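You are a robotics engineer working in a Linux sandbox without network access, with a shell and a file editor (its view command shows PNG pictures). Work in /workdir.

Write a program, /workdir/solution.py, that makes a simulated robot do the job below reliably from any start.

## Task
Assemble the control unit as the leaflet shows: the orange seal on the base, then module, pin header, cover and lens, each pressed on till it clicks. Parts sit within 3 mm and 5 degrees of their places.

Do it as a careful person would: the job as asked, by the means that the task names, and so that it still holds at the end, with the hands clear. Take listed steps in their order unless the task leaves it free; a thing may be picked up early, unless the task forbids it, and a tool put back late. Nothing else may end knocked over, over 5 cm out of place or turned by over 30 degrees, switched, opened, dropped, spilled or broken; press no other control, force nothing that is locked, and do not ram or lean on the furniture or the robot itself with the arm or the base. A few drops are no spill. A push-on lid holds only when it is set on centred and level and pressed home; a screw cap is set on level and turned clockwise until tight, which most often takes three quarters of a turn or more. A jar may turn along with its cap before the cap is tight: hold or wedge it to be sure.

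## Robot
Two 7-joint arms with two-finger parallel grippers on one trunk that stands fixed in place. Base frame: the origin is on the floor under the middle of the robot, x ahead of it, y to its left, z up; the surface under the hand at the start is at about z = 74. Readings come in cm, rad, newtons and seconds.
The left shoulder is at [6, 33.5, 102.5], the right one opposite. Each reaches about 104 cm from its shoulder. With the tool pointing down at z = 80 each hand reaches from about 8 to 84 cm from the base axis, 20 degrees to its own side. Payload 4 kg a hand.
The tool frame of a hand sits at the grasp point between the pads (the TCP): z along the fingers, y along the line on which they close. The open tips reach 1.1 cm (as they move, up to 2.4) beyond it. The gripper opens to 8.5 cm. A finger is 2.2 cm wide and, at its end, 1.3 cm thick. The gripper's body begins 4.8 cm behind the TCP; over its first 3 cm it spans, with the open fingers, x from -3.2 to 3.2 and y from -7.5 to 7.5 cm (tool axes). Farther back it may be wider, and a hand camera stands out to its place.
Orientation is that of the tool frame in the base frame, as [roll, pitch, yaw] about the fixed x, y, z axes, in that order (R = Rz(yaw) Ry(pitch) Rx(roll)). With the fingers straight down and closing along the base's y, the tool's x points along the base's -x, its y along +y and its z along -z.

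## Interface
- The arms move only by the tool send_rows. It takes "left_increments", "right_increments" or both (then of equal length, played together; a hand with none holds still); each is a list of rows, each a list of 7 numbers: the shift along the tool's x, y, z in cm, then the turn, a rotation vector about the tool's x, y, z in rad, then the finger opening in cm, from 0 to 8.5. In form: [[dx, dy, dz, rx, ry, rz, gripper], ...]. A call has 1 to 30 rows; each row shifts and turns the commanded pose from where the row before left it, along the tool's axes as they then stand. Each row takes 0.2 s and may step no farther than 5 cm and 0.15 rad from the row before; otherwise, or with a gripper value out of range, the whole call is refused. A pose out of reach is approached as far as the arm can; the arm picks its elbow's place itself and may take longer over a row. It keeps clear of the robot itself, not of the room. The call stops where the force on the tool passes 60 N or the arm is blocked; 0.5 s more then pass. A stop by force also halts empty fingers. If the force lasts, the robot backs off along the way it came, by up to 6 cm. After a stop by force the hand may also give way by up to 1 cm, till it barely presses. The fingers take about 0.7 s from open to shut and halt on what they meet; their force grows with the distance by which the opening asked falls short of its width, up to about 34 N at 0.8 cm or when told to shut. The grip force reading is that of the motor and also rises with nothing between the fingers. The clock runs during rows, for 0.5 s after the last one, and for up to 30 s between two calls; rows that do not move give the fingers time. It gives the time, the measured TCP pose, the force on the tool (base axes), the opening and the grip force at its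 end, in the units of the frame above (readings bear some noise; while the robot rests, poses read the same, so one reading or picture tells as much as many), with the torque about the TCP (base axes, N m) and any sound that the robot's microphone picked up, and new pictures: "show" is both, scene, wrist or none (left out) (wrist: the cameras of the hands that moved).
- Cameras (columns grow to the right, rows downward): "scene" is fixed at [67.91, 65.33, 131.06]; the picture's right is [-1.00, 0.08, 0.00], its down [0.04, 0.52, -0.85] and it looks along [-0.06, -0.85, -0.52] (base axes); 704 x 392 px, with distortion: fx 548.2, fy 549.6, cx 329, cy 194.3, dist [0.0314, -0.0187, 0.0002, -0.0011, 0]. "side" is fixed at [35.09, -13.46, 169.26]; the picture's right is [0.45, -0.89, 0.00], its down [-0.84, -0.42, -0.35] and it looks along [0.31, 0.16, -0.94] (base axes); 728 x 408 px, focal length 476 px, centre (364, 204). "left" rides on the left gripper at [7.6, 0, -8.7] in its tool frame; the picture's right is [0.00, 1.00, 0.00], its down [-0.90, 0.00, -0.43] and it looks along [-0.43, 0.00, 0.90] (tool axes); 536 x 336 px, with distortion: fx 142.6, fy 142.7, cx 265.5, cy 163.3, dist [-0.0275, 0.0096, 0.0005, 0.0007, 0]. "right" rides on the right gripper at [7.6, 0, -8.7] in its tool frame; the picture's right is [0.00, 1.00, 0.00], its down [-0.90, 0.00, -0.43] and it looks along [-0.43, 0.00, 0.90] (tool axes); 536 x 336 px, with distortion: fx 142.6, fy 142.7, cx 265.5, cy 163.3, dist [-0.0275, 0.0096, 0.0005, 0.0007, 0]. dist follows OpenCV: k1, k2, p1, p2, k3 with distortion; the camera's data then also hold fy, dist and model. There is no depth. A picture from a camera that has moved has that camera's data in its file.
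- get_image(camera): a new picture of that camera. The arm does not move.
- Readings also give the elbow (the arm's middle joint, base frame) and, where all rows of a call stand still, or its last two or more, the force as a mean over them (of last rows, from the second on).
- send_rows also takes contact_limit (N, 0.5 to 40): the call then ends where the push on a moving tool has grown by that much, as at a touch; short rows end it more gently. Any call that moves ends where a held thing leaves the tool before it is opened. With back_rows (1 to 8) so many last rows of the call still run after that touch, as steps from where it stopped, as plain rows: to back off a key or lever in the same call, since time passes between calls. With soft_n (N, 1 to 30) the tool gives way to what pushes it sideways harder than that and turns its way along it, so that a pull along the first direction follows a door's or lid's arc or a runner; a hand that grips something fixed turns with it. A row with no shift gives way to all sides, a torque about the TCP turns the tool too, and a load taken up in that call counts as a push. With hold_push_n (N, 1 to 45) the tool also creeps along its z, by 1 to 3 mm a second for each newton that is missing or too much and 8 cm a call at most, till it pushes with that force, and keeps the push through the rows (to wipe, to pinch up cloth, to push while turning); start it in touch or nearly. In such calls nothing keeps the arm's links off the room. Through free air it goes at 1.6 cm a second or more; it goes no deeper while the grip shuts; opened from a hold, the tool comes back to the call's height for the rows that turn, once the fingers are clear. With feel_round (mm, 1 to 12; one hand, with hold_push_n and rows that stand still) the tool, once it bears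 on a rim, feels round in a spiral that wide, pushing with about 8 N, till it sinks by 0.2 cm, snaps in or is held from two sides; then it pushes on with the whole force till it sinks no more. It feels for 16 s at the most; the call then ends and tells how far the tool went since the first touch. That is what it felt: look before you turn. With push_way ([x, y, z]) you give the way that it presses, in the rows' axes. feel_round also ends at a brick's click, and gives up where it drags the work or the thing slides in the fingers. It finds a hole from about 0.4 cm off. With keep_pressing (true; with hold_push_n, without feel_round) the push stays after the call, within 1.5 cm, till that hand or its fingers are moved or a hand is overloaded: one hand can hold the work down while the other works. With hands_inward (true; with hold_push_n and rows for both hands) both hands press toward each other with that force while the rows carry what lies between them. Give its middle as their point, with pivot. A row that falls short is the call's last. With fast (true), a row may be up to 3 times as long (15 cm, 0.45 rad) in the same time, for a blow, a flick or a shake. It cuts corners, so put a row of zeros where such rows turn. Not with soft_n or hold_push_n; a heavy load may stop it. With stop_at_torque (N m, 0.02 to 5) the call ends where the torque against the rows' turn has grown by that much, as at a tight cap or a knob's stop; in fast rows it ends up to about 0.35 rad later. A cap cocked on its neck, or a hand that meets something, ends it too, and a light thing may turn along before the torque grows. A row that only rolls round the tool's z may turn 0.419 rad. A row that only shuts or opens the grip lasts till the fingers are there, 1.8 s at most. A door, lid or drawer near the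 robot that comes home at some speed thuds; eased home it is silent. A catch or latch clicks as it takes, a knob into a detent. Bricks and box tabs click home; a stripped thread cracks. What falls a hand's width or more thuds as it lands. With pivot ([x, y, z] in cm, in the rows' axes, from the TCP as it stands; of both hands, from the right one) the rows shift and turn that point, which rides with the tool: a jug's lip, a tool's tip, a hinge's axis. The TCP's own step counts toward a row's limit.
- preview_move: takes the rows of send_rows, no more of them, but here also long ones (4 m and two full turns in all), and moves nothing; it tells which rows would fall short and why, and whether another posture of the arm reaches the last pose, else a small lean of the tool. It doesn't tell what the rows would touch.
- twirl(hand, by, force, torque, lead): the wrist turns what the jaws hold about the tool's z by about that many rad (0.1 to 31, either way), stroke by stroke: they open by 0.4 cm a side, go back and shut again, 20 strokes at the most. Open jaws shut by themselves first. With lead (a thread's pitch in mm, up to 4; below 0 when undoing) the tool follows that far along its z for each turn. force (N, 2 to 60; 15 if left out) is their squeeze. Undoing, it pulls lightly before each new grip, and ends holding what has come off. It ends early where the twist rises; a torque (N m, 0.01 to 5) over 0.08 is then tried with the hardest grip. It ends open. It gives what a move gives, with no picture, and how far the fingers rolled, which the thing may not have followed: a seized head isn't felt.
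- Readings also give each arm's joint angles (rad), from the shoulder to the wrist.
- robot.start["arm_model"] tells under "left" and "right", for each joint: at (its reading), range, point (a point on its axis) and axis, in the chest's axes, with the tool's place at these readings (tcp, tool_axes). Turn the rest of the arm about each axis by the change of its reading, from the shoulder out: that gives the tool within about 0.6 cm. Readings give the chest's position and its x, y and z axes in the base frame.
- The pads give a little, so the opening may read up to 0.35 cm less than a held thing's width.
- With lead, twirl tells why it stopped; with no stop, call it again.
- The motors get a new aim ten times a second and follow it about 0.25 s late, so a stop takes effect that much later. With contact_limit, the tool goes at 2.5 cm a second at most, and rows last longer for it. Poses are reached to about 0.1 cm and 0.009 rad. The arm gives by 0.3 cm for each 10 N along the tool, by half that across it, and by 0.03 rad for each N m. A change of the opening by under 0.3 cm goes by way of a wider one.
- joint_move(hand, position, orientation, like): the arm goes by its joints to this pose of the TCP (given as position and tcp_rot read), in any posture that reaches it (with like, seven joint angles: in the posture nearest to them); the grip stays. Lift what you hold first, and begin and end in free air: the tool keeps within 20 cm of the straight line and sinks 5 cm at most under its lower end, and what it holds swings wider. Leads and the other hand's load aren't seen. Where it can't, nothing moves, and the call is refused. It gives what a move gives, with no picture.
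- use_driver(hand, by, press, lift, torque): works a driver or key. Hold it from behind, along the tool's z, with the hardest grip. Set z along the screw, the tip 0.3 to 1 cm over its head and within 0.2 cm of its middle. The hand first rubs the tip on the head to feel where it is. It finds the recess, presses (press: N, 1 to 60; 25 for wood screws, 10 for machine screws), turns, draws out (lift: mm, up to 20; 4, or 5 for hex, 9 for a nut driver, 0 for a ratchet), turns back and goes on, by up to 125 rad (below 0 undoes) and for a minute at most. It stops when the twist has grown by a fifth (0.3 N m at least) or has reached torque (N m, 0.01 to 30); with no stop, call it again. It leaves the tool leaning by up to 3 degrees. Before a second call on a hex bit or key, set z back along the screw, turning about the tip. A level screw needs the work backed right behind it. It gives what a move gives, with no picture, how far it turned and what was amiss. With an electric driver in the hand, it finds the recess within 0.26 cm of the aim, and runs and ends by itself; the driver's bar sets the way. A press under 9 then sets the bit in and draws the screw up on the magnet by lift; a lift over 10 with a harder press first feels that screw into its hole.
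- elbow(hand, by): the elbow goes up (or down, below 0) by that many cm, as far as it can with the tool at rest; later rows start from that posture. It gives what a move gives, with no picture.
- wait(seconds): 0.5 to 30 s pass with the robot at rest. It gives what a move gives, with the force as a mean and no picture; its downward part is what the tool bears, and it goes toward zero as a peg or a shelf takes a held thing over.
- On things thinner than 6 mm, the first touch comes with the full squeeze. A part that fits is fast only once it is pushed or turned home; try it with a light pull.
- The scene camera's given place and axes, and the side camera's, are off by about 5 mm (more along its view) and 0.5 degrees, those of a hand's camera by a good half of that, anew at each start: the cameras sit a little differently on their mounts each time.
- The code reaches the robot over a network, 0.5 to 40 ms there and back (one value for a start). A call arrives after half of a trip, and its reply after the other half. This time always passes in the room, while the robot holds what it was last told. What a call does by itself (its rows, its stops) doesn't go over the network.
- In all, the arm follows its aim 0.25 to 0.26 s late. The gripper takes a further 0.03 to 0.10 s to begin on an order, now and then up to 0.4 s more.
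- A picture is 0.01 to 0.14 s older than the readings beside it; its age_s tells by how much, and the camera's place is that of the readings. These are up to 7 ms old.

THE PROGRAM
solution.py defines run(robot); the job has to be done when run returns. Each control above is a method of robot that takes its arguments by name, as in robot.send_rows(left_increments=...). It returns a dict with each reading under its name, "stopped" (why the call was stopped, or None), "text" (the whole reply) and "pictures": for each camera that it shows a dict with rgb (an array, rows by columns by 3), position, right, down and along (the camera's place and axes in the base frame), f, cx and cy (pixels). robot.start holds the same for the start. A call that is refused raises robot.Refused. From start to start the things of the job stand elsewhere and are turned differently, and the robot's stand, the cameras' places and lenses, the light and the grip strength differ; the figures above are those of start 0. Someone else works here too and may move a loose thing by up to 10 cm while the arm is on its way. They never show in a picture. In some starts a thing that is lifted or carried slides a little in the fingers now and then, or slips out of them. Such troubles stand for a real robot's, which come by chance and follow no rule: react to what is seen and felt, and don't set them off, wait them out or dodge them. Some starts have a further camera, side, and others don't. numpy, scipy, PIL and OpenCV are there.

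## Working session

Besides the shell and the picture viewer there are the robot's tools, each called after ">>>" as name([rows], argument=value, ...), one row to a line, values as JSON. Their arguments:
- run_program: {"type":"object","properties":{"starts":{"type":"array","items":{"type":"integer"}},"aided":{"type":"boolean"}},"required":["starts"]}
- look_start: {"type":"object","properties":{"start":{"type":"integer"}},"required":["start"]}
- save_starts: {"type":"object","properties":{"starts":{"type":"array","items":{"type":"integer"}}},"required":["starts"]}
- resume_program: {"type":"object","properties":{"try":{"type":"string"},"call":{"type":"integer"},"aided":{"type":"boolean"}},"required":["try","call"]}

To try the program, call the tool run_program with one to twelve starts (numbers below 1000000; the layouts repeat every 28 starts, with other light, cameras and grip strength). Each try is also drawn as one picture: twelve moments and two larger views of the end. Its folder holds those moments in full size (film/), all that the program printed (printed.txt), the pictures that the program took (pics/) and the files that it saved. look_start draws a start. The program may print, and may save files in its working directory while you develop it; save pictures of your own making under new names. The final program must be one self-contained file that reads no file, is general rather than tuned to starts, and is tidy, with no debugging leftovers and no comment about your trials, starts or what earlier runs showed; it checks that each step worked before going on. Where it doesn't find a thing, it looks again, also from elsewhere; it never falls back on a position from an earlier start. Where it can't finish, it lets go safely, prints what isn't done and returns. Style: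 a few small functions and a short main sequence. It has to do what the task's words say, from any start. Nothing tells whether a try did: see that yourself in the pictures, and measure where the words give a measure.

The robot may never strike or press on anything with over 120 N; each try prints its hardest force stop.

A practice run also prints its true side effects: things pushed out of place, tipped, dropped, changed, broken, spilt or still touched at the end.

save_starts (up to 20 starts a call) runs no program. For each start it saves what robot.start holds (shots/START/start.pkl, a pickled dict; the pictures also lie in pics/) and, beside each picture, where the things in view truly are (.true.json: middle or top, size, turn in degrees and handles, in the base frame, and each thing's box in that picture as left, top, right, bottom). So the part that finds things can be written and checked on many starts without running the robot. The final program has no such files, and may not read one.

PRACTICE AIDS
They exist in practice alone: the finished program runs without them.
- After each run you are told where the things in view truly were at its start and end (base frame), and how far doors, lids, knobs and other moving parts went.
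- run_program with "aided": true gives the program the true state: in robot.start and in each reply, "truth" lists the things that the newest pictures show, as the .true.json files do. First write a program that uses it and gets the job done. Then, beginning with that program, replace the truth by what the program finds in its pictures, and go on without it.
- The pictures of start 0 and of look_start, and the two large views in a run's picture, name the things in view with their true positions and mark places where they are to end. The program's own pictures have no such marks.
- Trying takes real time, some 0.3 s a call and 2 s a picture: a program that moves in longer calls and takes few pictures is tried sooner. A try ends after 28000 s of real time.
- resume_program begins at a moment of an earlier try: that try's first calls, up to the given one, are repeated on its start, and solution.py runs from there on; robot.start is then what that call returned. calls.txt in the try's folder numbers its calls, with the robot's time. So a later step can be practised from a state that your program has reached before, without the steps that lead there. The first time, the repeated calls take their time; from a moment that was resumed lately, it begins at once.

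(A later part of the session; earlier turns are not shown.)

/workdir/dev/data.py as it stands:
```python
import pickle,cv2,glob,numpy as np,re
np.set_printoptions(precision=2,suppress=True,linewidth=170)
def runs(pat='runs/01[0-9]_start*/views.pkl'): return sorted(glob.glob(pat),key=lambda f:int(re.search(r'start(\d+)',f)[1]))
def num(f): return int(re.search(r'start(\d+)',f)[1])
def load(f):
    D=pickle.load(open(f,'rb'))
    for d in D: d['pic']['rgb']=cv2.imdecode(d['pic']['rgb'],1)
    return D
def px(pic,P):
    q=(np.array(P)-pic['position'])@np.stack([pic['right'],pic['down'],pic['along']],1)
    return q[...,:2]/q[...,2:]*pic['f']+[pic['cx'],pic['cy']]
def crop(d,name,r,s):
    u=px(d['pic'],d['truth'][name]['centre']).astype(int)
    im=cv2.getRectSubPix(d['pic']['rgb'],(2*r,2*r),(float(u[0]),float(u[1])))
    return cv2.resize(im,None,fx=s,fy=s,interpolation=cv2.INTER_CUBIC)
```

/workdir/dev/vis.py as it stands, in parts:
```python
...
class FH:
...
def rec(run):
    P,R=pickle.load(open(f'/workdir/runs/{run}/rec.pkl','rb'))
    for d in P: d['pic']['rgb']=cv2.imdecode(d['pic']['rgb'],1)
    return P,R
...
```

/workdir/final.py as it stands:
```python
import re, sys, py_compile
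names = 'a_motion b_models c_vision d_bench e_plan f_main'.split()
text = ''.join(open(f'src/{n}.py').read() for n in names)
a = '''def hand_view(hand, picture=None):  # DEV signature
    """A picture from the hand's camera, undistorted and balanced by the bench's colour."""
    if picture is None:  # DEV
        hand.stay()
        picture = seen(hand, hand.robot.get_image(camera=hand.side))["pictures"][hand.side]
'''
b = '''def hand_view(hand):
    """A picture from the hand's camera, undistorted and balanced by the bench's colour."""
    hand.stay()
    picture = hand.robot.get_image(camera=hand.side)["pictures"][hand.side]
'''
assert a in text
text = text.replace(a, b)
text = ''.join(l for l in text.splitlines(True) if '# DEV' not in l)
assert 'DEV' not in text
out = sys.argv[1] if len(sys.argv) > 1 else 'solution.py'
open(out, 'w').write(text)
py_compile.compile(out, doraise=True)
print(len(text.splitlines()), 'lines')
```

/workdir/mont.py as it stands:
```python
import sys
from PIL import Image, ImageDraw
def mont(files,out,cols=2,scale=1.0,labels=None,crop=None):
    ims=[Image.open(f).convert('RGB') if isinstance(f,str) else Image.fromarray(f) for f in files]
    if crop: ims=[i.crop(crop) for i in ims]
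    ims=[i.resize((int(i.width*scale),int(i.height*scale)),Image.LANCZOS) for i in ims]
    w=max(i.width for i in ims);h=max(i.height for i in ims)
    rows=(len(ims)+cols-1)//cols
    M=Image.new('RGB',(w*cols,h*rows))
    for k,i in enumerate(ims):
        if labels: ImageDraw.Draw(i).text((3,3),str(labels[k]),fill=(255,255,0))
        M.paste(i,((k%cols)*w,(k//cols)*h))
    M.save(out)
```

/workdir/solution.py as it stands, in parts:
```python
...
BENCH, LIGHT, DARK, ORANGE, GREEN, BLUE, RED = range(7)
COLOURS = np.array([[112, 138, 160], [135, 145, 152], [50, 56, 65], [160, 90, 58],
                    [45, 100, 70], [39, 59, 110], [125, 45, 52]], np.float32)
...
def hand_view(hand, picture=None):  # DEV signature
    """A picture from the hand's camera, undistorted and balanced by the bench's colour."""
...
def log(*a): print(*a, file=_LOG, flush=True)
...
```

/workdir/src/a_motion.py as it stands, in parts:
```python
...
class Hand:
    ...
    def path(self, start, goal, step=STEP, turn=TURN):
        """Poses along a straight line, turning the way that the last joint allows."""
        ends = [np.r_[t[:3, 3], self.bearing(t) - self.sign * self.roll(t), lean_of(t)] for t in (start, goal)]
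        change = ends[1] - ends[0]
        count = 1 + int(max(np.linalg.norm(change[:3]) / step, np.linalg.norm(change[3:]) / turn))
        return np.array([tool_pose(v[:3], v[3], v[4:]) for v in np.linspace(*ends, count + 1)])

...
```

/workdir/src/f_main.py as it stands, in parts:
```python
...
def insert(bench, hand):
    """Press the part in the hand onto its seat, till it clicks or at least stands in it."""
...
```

```bash
cd /workdir; head -22 runs/044_start4015/log.txt | cut -c1-190; grep -l "missed the seal" runs/0[1-4]*/log.txt | tr '\n' ' '; python3 - <<'E'
import sys;sys.path.insert(0,'dev')
from vis import *
P,R=rec('044_start4015')
ks=[r['last'] for r in R if r['tag']=='hover' and r['part']=='seal']
mont([P[k]['pic']['rgb'] for k in (ks[0]-2,ks[0],ks[1]-2,ks[1])],'pics/m.png',2)
E
```

```text
levels [np.float32(242.99998), np.float32(254.0)] ['left']
    > left 46s [49.74 -4.37 76.38] stopped in row 16 (left hand): touch
felt left [49.75 -4.5  74.  ] 73.987 [-0.4  0.6  1.3] [-0.07  0.09  0.  ]
locate  base   l #11 at [60.88  3.52 74.74] yaw -174 tilt 0.0 share [0.71 0.62 0.69] | err [-0.12 -0.08  0.03] yaw -0 true tilt 0
locate  seal   l #14 at [47.64  7.02 74.25] yaw 118 tilt 0.1 share [0.91 0.93 0.93] | err [-0.06 -0.08  0.05] yaw 0 true tilt 0
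PLAN seal cost 0.11 left width 5.8 hold [0.   0.   1.99] lean 0/0 roll 0.5/2.5 direct True  [62s real]
hover   seal   l #15 at [47.64  7.02 74.24] yaw 118 tilt 0.2 share [0.91 0.94 0.93 0.93] | err [-0.06 -0.08  0.04] yaw 0 true tilt 0
  took 5.36 [ 0.01 -0.04 -0.4 ] [0.2 0.8 6.3] 2.5
SETBACK the fingers missed the seal
    > left 98s [47.61  7.07 76.87] stopped in row 4 (left hand): the held thing left the tool
locate  base   l #18 at [60.87  3.52 74.74] yaw -174 tilt 0.0 share [0.69 0.61 0.69] | err [-0.13 -0.08  0.03] yaw -0 true tilt 0
sits    seal   l #18 at [61.    3.57 74.82] yaw -174 tilt 1.3 share [0. 0. 0.] | err [13.2  -3.53  0.62] yaw 68 true tilt 0 | vs expected [-0.13 -0.04  0.17] [-1.3 -0.   0.1]
locate  seal   l #21 at [47.68  7.02 74.24] yaw 118 tilt 0.1 share [0.93 0.94 0.94] | err [-0.12 -0.08  0.04] yaw 0 true tilt 0
PLAN seal cost 0.52 right width 5.8 hold [0.   0.   1.99] lean 0/0 roll 1.3/-0.5 direct True  [109s real]
locate  base   l #24 at [60.88  3.51 74.74] yaw -174 tilt 0.0 share [0.74 0.62 0.68] | err [-0.12 -0.09  0.03] yaw -0 true tilt 0
  took 5.76 [-0.03  0.01 -0.03] [-0.4 -0.2 -0.7] 13.4
  truly off [0.11 0.09] slid -0.01 tilt 0 yaw 0
    > right 198s [60.89  3.42 76.46] stopped in row 4 (right hand): touch
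  pushed [0.02 0.09 0.01] -0.2 0 stopped in row 4 (right hand): the force on the tool changed by as much as was asked; the commanded pose now lies on the row's line, as far along as the tool
    moved frame seal [60.9, 3.5, 76.5] -> [60.9, 3.5, 74.7] 6.0 0
locate  base   l #28 at [60.87  3.38 74.74] yaw -175 tilt 0.0 share [0.75 0.56 0.62] | err [-0.13 -0.12  0.03] yaw -1 true tilt 0
sits    seal   l #28 at [60.84  3.37 74.72] yaw -175 tilt 1.0 share [0.68 0.56 0.62] | err [-0.06 -0.13  0.02] yaw -1 true tilt 0 | vs expected [ 0.03 -0.    0.07] [-0.7  0.7 -0.1]
runs/014_start25/log.txt runs/014_start9/log.txt runs/015_start3/log.txt runs/019_start14/log.txt runs/019_start8/log.txt runs/019_start9/log.txt runs/021_start11/log.txt runs/021_start20/log.txt runs/027_start1028/log.txt runs/043_start4000/log.txt runs/043_start4007/log.txt runs/044_start4015/log.txt Traceback (most recent call last):
  File "<stdin>", line 5, in <module>
IndexError: list index out of range
```

View /workdir/pics/m.png

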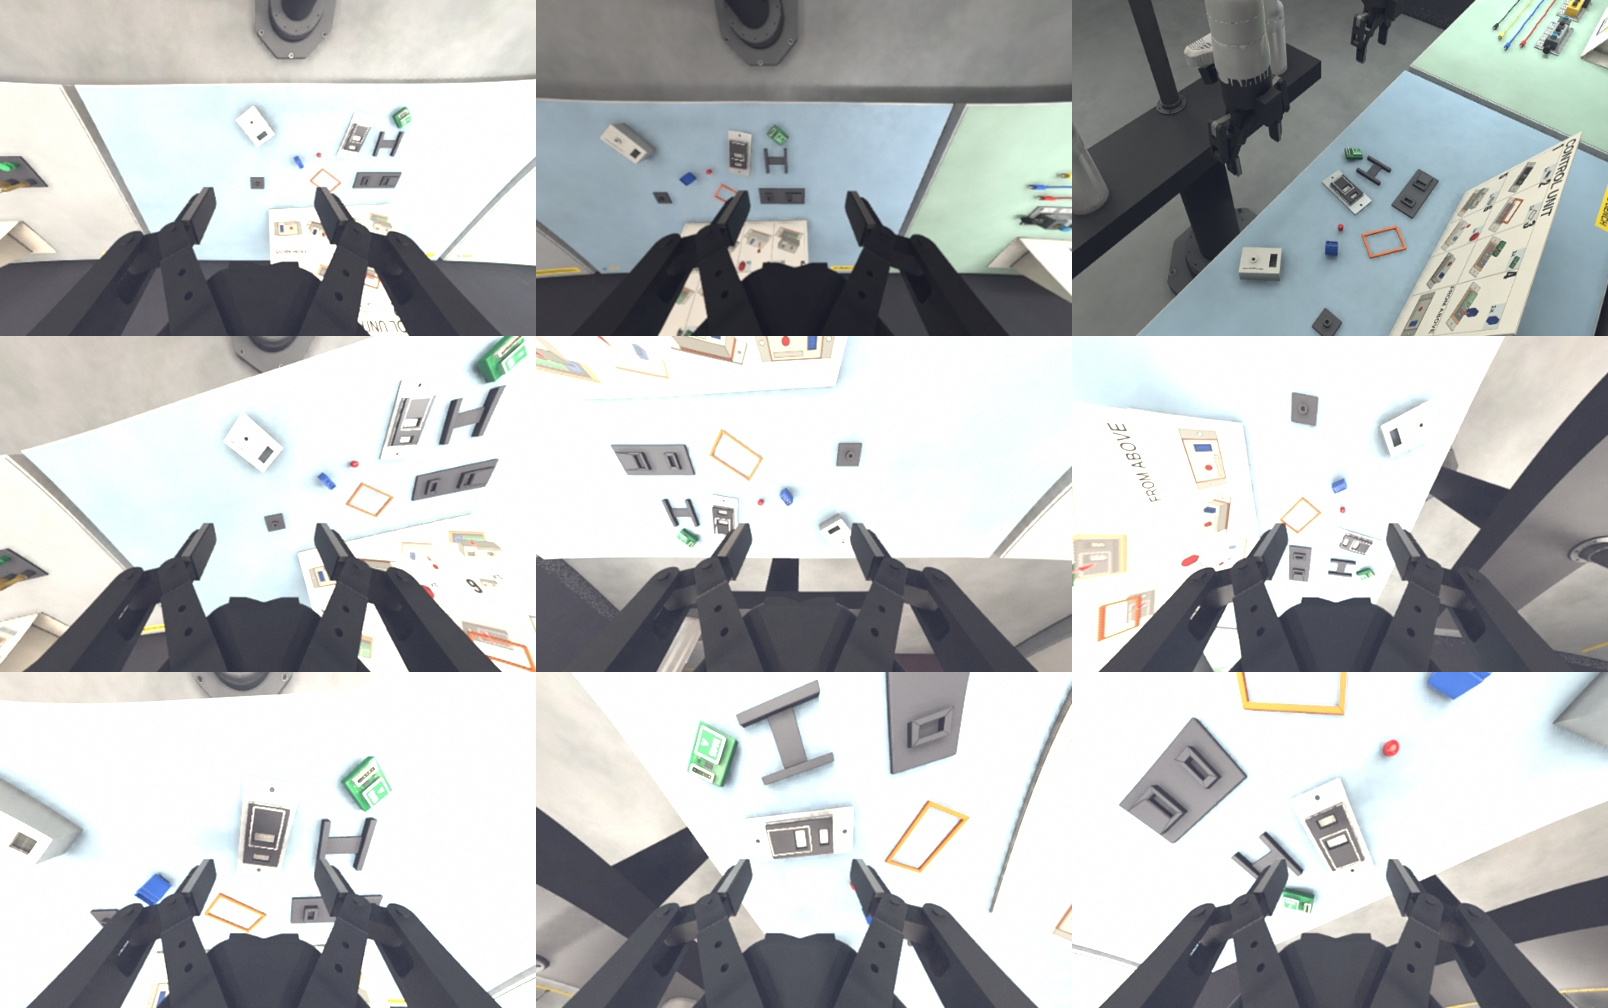

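```bash
cd /workdir; grep -h levels runs/044_*/log.txt | cut -c1-90; python3 - <<'E'
import sys;sys.path.insert(0,'dev')
from vis import *
for run in ('044_start4012','044_start4013','044_start4014','044_start4016','044_start4017'):
    P,R=rec(run);out={}
    for d in P:
        h=FH();h.tool=d['tool'];h.grip=d['grip'];h.balance=np.ones(3)*9;hand_view(h,d['pic'])
        if h.balance[0]<9: out.setdefault(d['side'],[]).append(np.max(COLOURS[BENCH]/h.balance))
    print(run,{k:(round(v[0]),np.percentile(v,[0,50,100]).round().tolist()) for k,v in out.items()},'min share %.2f'%min(np.median(r['shares']) for r in R if r['tag']=='locate' and np.median(r['shares'])>.3),'rejected',sum(np.median(r['shares'])<=.3 for r in R if r['tag']=='locate'))
E
python3 final.py; awk 'length>120' solution.py | wc -l; grep -c "DEV\|truth\|log(" solution.py; cp solution.py old/tidy3.py; diff old/tidy2.py solution.py
```

```text
levels [np.float32(224.0), np.float32(232.0)] ['left', 'right']
levels [np.float32(244.0), np.float32(250.0)] ['left']
levels [np.float32(254.0), np.float32(241.0)] ['right']
levels [np.float32(242.99998), np.float32(254.0)] ['left']
levels [np.float32(254.99998), np.float32(239.5)] ['right']
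levels [np.float32(216.99998), np.float32(200.0)] ['left', 'right']
044_start4012 {'left': (224, [195.0, 217.0, 231.0]), 'right': (232, [201.0, 224.0, 241.0])} min share 0.72 rejected 1
044_start4013 {'left': (244, [214.0, 243.0, 255.0]), 'right': (250, [250.0, 255.0, 255.0])} min share 0.61 rejected 1
044_start4014 {'left': (254, [208.0, 214.0, 254.0]), 'right': (241, [189.0, 220.0, 251.0])} min share 0.69 rejected 0
044_start4016 {'left': (255, [243.0, 255.0, 255.0]), 'right': (240, [202.0, 230.0, 249.0])} min share 0.67 rejected 0
044_start4017 {'left': (217, [203.0, 225.0, 255.0]), 'right': (200, [183.0, 196.0, 218.0])} min share 0.66 rejected 1
1311 lines
0
0
666a667
> WASHED_OUT = 235            # the bench's brightness in a picture from which light things merge with it
677a679
>         self.viewers = self.hands                       # those whose cameras can be used
693a696,698
>     def viewer(self, point):
>         return self.nearest(point) if self.nearest(point) in self.viewers else self.viewers[0]
> 
745a751,762
> def exposure(hand):
>     """How bright the bench is in a picture from the hand's camera."""
>     hand_view(hand)
>     return np.max(COLOURS[BENCH] / hand.balance)
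> 
> 
> def try_cameras(bench):
>     """Leave out a camera whose pictures are washed out; the other hand then looks for both."""
>     levels = [exposure(hand) for hand in bench.hands]
>     bench.viewers = [hand for hand, level in zip(bench.hands, levels) if level <= max(WASHED_OUT, min(levels))]
> 
> 
747c764
<     """Look the whole bench over with both hands."""
---
>     """Look the whole bench over; a hand that does so alone leans over to the far side as well."""
749c766,769
<                       for hand in bench.hands for x, y, heading in SURVEY]
---
>                       for hand in bench.viewers for x, y, heading in SURVEY]
>     if len(bench.viewers) == 1:
>         hand = bench.viewers[0]
>         bench.overview += look_round(bench, hand, np.array([62, -20 * hand.sign, bench.height]), back=15)
768c788
<         hand = bench.nearest(point)
---
>         hand = bench.viewer(point)
844c864
< def look_round(bench, hand, point, attempt=0):
---
> def look_round(bench, hand, point, attempt=0, back=6.5):
847c867
<     return [look(bench, hand, hand.facing(point, roll, 6.5 * UP)) for roll in rolls]
---
>     return [look(bench, hand, hand.facing(point, roll, back * UP)) for roll in rolls]
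867c887
<         viewer = hand or bench.nearest(point)
---
>         viewer = hand or bench.viewer(point)
1068,1069c1088,1089
< def take(bench, plan, views):
<     """Look at a part once more from just above it, and close the fingers on it."""
---
> def look_again(bench, plan, views):
>     """The place of a part, once the hand that is to take it has seen it from just above."""
1077c1097,1110
<     grasp = lay(bench, part, place) @ plan.pick
---
>     return lay(bench, part, place)
> 
> 
> def take(bench, plan, views):
>     """Close the fingers on a part. For a hand that cannot look, the base is measured beforehand."""
>     hand, part = plan.hand, plan.part
>     if hand in bench.viewers:
>         grasp = look_again(bench, plan, views) @ plan.pick
>     else:
>         grasp = plan.place @ plan.pick
>         with suppress(Lost):
>             locate_unit(bench)
>         call_up(bench, hand)
>         travel(bench, hand, grasp @ BACK)
1116c1149,1150
<         locate_unit(bench, hand)
---
>         if hand in bench.viewers:
>             locate_unit(bench, hand)
1261a1296
>         try_cameras(bench)
1266c1301
<         for hand in bench.hands:
---
>         for hand in bench.viewers:
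```

>>> run_program(starts=[3003,3012,3013,3014,3015,3016,3017,3018,3019,3020,3021,3022])

```text
start 3003: the program ran to its end; ended at 526 s after 366 calls; force stops 0; side effects: none; picture: runs/045_start3003/film.png
truly, at the start (base frame, cm): housing base middle [54.6, 8.3, 74.7], turned -11.0 degrees; frame seal middle [69.1, 2.8, 74.2], turned -127.0 degrees; driver module middle [49.3, 18.9, 74.8], turned -135.0 degrees; pin header middle [61.4, -6.9, 75.8], turned 123.0 degrees; housing cover middle [51.4, -18.8, 75.5], turned 37.0 degrees; signal lens middle [59.6, -1.1, 74.8], turned 87.0 degrees; seal rest middle [56.5, 18.0, 74.5], turned -90.0 degrees; header stand middle [68.5, 19.0, 74.6], turned -90.0 degrees; lens stand middle [69.5, -19.0, 74.6], turned -90.0 degrees
truly, at the end (base frame, cm): housing base middle [55.0, 8.0, 74.7], turned -13.0 degrees; frame seal middle [55.0, 8.0, 74.7], turned 168.0 degrees; driver module middle [53.9, 8.3, 76.0], turned -13.0 degrees; pin header middle [57.7, 7.4, 76.8], turned 167.0 degrees; housing cover middle [55.0, 8.0, 76.4], turned -13.0 degrees; signal lens middle [53.6, 8.3, 78.2], turned 58.0 degrees; seal rest middle [56.5, 18.0, 74.5], turned -90.0 degrees
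Trying again: the seal has slipped out of the fingers.
Trying again: the header has slipped out of the fingers.
The control unit is assembled.

start 3012: the program ran to its end; ended at 462 s after 326 calls; force stops 0; side effects: none; picture: runs/045_start3012/film.png
truly, at the start (base frame, cm): housing base middle [60.6, -2.6, 74.7], turned -179.0 degrees; frame seal middle [78.2, -7.2, 74.2], turned -34.0 degrees; driver module middle [53.9, 7.5, 74.8], turned 68.0 degrees; pin header middle [77.7, -17.8, 75.8], turned -86.0 degrees; housing cover middle [62.7, -12.8, 75.5], turned 162.0 degrees; signal lens middle [70.8, 0.8, 74.8], turned 112.0 degrees; seal rest middle [61.5, 13.0, 74.5], turned -90.0 degrees; header stand middle [73.5, 14.0, 74.6], turned -90.0 degrees; lens stand middle [74.5, -24.0, 74.6], turned -90.0 degrees
truly, at the end (base frame, cm): housing base middle [60.7, -2.4, 74.7], turned -179.0 degrees; frame seal middle [60.7, -2.3, 74.7], turned 1.0 degrees; driver module middle [61.9, -2.4, 76.0], turned -180.0 degrees; pin header middle [58.0, -2.4, 76.8], turned 1.0 degrees; housing cover middle [60.7, -2.4, 76.4], turned -179.0 degrees; signal lens middle [62.2, -2.4, 78.2], turned -20.0 degrees
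The control unit is assembled.

start 3013: the program ran to its end; ended at 654 s after 435 calls; force stops 0; side effects: none; picture: runs/045_start3013/film.png
truly, at the start (base frame, cm): housing base middle [59.2, -11.7, 74.7], turned 46.0 degrees; frame seal middle [61.4, 35.3, 74.2], turned 44.0 degrees; driver module middle [74.7, 2.6, 74.8], turned -130.0 degrees; pin header middle [75.4, 19.0, 75.8], turned 118.0 degrees; housing cover middle [59.3, 2.1, 75.5], turned -69.0 degrees; signal lens middle [44.4, 2.0, 74.8], turned 62.0 degrees; seal rest middle [56.5, 23.0, 74.5], turned -90.0 degrees; header stand middle [68.5, 24.0, 74.6], turned -90.0 degrees; lens stand middle [69.5, -14.0, 74.6], turned -90.0 degrees
truly, at the end (base frame, cm): housing base middle [59.1, -11.7, 74.7], turned 45.0 degrees; frame seal middle [59.1, -11.7, 74.7], turned 45.0 degrees; driver module middle [58.3, -12.6, 76.0], turned 46.0 degrees; pin header middle [61.0, -9.8, 76.8], turned 45.0 degrees; housing cover middle [59.1, -11.7, 76.4], turned 45.0 degrees; signal lens middle [58.1, -12.8, 78.2], turned 105.0 degrees; seal rest middle [56.5, 23.0, 74.5], turned -90.0 degrees; brass stem middle [68.5, -85.5, 77.3], turned -90.0 degrees; header stand middle [68.5, 24.0, 74.6], turned -90.0 degrees
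The control unit is assembled.

start 3014: the program ran to its end; ended at 581 s after 397 calls; force stops 0; side effects: none; picture: runs/045_start3014/film.png
truly, at the start (base frame, cm): housing base middle [70.1, 2.5, 74.7], turned 1.0 degrees; frame seal middle [54.5, 6.8, 74.2], turned 84.0 degrees; driver module middle [61.5, 35.4, 74.8], turned 70.0 degrees; pin header middle [54.7, 38.2, 75.8], turned 0.0 degrees; housing cover middle [57.1, -6.8, 75.5], turned 142.0 degrees; signal lens middle [66.5, -19.9, 74.8], turned 163.0 degrees; seal rest middle [61.5, 23.0, 74.5], turned -90.0 degrees; header stand middle [73.5, 24.0, 74.6], turned -90.0 degrees
truly, at the end (base frame, cm): housing base middle [70.2, 2.9, 74.7], turned 2.0 degrees; frame seal middle [70.2, 2.9, 74.7], turned -178.0 degrees; driver module middle [69.0, 2.9, 76.0], turned 2.0 degrees; pin header middle [72.9, 3.0, 76.8], turned 2.0 degrees; housing cover middle [70.2, 2.9, 76.4], turned 2.0 degrees; signal lens middle [68.7, 2.9, 78.2], turned -138.0 degrees; seal rest middle [61.5, 23.0, 74.5], turned -90.0 degrees
Trying again: the seal has slipped out of the fingers.
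Trying again: the seal has slipped out of the fingers.
The control unit is assembled.

start 3015: the program ran to its end; ended at 557 s after 374 calls; force stops 0; side effects: none; picture: runs/045_start3015/film.png
truly, at the start (base frame, cm): housing base middle [66.2, 0.8, 74.7], turned 90.0 degrees; frame seal middle [61.0, 27.6, 75.0], turned -107.0 degrees; driver module middle [72.8, 25.1, 75.7], turned -105.0 degrees; pin header middle [72.1, 4.8, 75.8], turned -172.0 degrees; housing cover middle [55.0, 12.1, 75.5], turned -81.0 degrees; signal lens middle [75.4, 1.5, 74.8], turned -115.0 degrees; lens stand middle [74.5, -14.0, 74.6], turned -90.0 degrees; seal rest middle [61.5, 23.0, 74.5], turned -90.0 degrees; header stand middle [73.4, 24.0, 74.6], turned -87.0 degrees
truly, at the end (base frame, cm): housing base middle [65.6, 6.1, 74.7], turned 90.0 degrees; frame seal middle [65.6, 6.1, 74.7], turned -90.0 degrees; driver module middle [65.6, 4.9, 76.0], turned 90.0 degrees; pin header middle [65.6, 8.8, 76.8], turned 90.0 degrees; housing cover middle [65.6, 6.1, 76.4], turned 90.0 degrees; signal lens middle [65.6, 4.6, 78.2], turned -91.0 degrees; seal rest middle [61.5, 23.0, 74.5], turned -90.0 degrees
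The control unit is assembled.

start 3016: the program ran to its end; ended at 538 s after 362 calls; force stops 0; side effects: none; picture: runs/045_start3016/film.png
truly, at the start (base frame, cm): housing base middle [61.6, -2.6, 74.7], turned 168.0 degrees; frame seal middle [48.6, -4.7, 74.2], turned -104.0 degrees; driver module middle [76.8, -7.1, 74.8], turned -76.0 degrees; pin header middle [54.7, 5.9, 75.8], turned 141.0 degrees; housing cover middle [60.7, -15.0, 75.5], turned -39.0 degrees; signal lens middle [58.9, -29.0, 74.8], turned -116.0 degrees; lens stand middle [69.5, -24.0, 74.6], turned -90.0 degrees; seal rest middle [56.5, 13.0, 74.5], turned -90.0 degrees; header stand middle [68.5, 14.0, 74.6], turned -90.0 degrees
truly, at the end (base frame, cm): housing base middle [64.7, -6.4, 74.7], turned 167.0 degrees; frame seal middle [64.7, -6.4, 74.7], turned -13.0 degrees; driver module middle [65.9, -6.6, 76.0], turned 167.0 degrees; pin header middle [62.1, -5.7, 76.8], turned 167.0 degrees; housing cover middle [64.7, -6.4, 76.4], turned 166.0 degrees; signal lens middle [66.2, -6.7, 78.2], turned 40.0 degrees
The control unit is assembled.

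start 3017: the program ran to its end; ended at 753 s after 487 calls; force stops 0; side effects: none; picture: runs/045_start3017/film.png
truly, at the start (base frame, cm): housing base middle [53.3, -9.3, 74.7], turned -107.0 degrees; frame seal middle [58.8, 5.5, 74.2], turned 145.0 degrees; driver module middle [78.4, -4.0, 74.8], turned -114.0 degrees; pin header middle [67.8, 30.3, 75.8], turned -161.0 degrees; housing cover middle [66.3, -15.6, 75.5], turned -100.0 degrees; signal lens middle [70.0, 2.2, 74.8], turned 82.0 degrees; seal rest middle [61.5, 18.0, 74.5], turned -90.0 degrees; header stand middle [73.5, 19.0, 74.6], turned -90.0 degrees; lens stand middle [74.5, -19.0, 74.6], turned -90.0 degrees
truly, at the end (base frame, cm): housing base middle [53.4, -9.8, 74.7], turned -108.0 degrees; frame seal middle [53.4, -9.8, 74.7], turned 72.0 degrees; driver module middle [53.8, -8.7, 76.0], turned -107.0 degrees; pin header middle [52.6, -12.4, 76.8], turned 73.0 degrees; housing cover middle [53.4, -9.8, 76.4], turned -107.0 degrees; signal lens middle [53.8, -8.4, 78.2], turned -24.0 degrees
Trying again: the module has slipped out of the fingers.
The control unit is assembled.

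start 3018: the program ran to its end; ended at 490 s after 322 calls; force stops 0; side effects: none; picture: runs/045_start3018/film.png
truly, at the start (base frame, cm): housing base middle [63.5, 1.8, 74.7], turned 176.0 degrees; frame seal middle [62.5, 21.0, 74.7], turned 117.0 degrees; driver module middle [73.3, -11.5, 74.8], turned -74.0 degrees; pin header middle [78.6, 32.3, 75.8], turned 179.0 degrees; housing cover middle [67.4, -22.1, 75.5], turned 162.0 degrees; signal lens middle [68.4, -4.5, 74.8], turned 42.0 degrees; seal rest middle [64.3, 14.2, 74.5], turned -71.0 degrees; lens stand middle [79.5, -24.0, 74.6], turned -90.0 degrees
truly, at the end (base frame, cm): housing base middle [63.0, 2.0, 74.7], turned 174.0 degrees; frame seal middle [63.0, 2.0, 74.7], turned 174.0 degrees; driver module middle [64.2, 1.9, 76.0], turned 174.0 degrees; pin header middle [60.3, 2.3, 76.8], turned 174.0 degrees; housing cover middle [63.0, 2.0, 76.4], turned 174.0 degrees; signal lens middle [64.5, 1.9, 78.2], turned -150.0 degrees
The control unit is assembled.

start 3019: the program ran to its end; ended at 1096 s after 677 calls; force stops 0; side effects: none; picture: runs/045_start3019/film.png
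truly, at the start (base frame, cm): housing base middle [66.9, -15.5, 74.7], turned 80.0 degrees; frame seal middle [77.8, 36.2, 74.2], turned -172.0 degrees; driver module middle [58.5, 11.4, 74.8], turned -178.0 degrees; pin header middle [82.8, -0.2, 75.8], turned -152.0 degrees; housing cover middle [61.7, 2.6, 75.5], turned 32.0 degrees; signal lens middle [75.4, -22.5, 74.8], turned 12.0 degrees; seal rest middle [66.5, 23.0, 74.5], turned -90.0 degrees; header stand middle [78.5, 24.0, 74.6], turned -90.0 degrees; lens stand middle [79.5, -14.0, 74.6], turned -90.0 degrees
truly, at the end (base frame, cm): housing base middle [67.0, -15.4, 74.7], turned 81.0 degrees; frame seal middle [67.0, -15.4, 74.7], turned 81.0 degrees; driver module middle [66.9, -16.6, 76.0], turned 81.0 degrees; pin header middle [67.4, -12.7, 76.8], turned 81.0 degrees; housing cover middle [67.0, -15.4, 76.4], turned 81.0 degrees; signal lens middle [66.8, -16.9, 78.2], turned -79.0 degrees; seal rest middle [66.5, 23.0, 74.5], turned -90.0 degrees
Trying again: the seal has slipped out of the fingers.
Trying again: the header has slipped out of the fingers.
Trying again: the header has slipped out of the fingers.
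The control unit is assembled.

start 3020: the program ran to its end; ended at 615 s after 397 calls; force stops 0; side effects: none; picture: runs/045_start3020/film.png
truly, at the start (base frame, cm): housing base middle [61.6, -21.9, 74.7], turned -86.0 degrees; frame seal middle [54.2, 2.2, 74.2], turned -43.0 degrees; driver module middle [47.7, 23.7, 75.2], turned 134.0 degrees; pin header middle [66.1, 15.9, 76.4], turned -87.0 degrees; housing cover middle [67.8, -0.9, 75.5], turned 33.0 degrees; signal lens middle [64.2, -10.6, 74.8], turned -60.0 degrees; seal rest middle [52.4, 25.3, 74.5], turned -121.0 degrees; header stand middle [68.3, 14.8, 74.6], turned -121.0 degrees; lens stand middle [69.5, -14.0, 74.6], turned -90.0 degrees
truly, at the end (base frame, cm): housing base middle [61.6, -21.6, 74.7], turned -85.0 degrees; frame seal middle [61.5, -21.6, 74.7], turned 95.0 degrees; driver module middle [61.5, -20.4, 76.0], turned -86.0 degrees; pin header middle [61.8, -24.3, 76.8], turned -86.0 degrees; housing cover middle [61.6, -21.6, 76.4], turned -86.0 degrees; signal lens middle [61.4, -20.1, 78.2], turned -161.0 degrees; seal rest middle [52.4, 25.3, 74.5], turned -121.0 degrees
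Trying again: the module has slipped out of the fingers.
The control unit is assembled.

start 3021: the program ran to its end; ended at 516 s after 336 calls; force stops 0; side effects: none; picture: runs/045_start3021/film.png
truly, at the start (base frame, cm): housing base middle [56.1, -8.8, 74.7], turned -84.0 degrees; frame seal middle [65.9, 11.5, 74.2], turned 87.0 degrees; driver module middle [62.6, 35.5, 74.8], turned -158.0 degrees; pin header middle [58.3, 5.7, 75.8], turned -64.0 degrees; housing cover middle [63.8, -23.5, 75.5], turned 96.0 degrees; signal lens middle [74.6, 8.4, 74.8], turned -176.0 degrees; seal rest middle [61.5, 23.0, 74.5], turned -90.0 degrees
truly, at the end (base frame, cm): housing base middle [56.4, -8.6, 74.7], turned -85.0 degrees; frame seal middle [56.4, -8.6, 74.7], turned 96.0 degrees; driver module middle [56.3, -7.4, 76.0], turned -85.0 degrees; pin header middle [56.7, -11.3, 76.8], turned 95.0 degrees; housing cover middle [56.4, -8.6, 76.4], turned -85.0 degrees; signal lens middle [56.3, -7.1, 78.2], turned 21.0 degrees; seal rest middle [61.5, 23.0, 74.5], turned -90.0 degrees
The control unit is assembled.

start 3022: the program ran to its end; ended at 634 s after 405 calls; force stops 0; side effects: none; picture: runs/045_start3022/film.png
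truly, at the start (base frame, cm): housing base middle [73.5, -13.8, 74.7], turned 33.0 degrees; frame seal middle [65.8, 31.2, 74.2], turned 139.0 degrees; driver module middle [56.3, 1.4, 74.8], turned -131.0 degrees; pin header middle [82.0, 5.7, 75.8], turned 143.0 degrees; housing cover middle [64.0, -32.7, 75.5], turned -94.0 degrees; signal lens middle [75.9, -5.0, 74.8], turned -84.0 degrees; seal rest middle [61.5, 13.0, 74.5], turned -90.0 degrees; header stand middle [73.5, 14.0, 74.6], turned -90.0 degrees
truly, at the end (base frame, cm): housing base middle [73.5, -13.5, 74.7], turned 34.0 degrees; frame seal middle [73.6, -13.6, 74.7], turned -146.0 degrees; driver module middle [72.6, -14.2, 76.0], turned 34.0 degrees; pin header middle [75.8, -12.0, 76.8], turned 33.0 degrees; housing cover middle [73.5, -13.5, 76.4], turned 33.0 degrees; signal lens middle [72.3, -14.3, 78.2], turned -158.0 degrees
The control unit is assembled.
```

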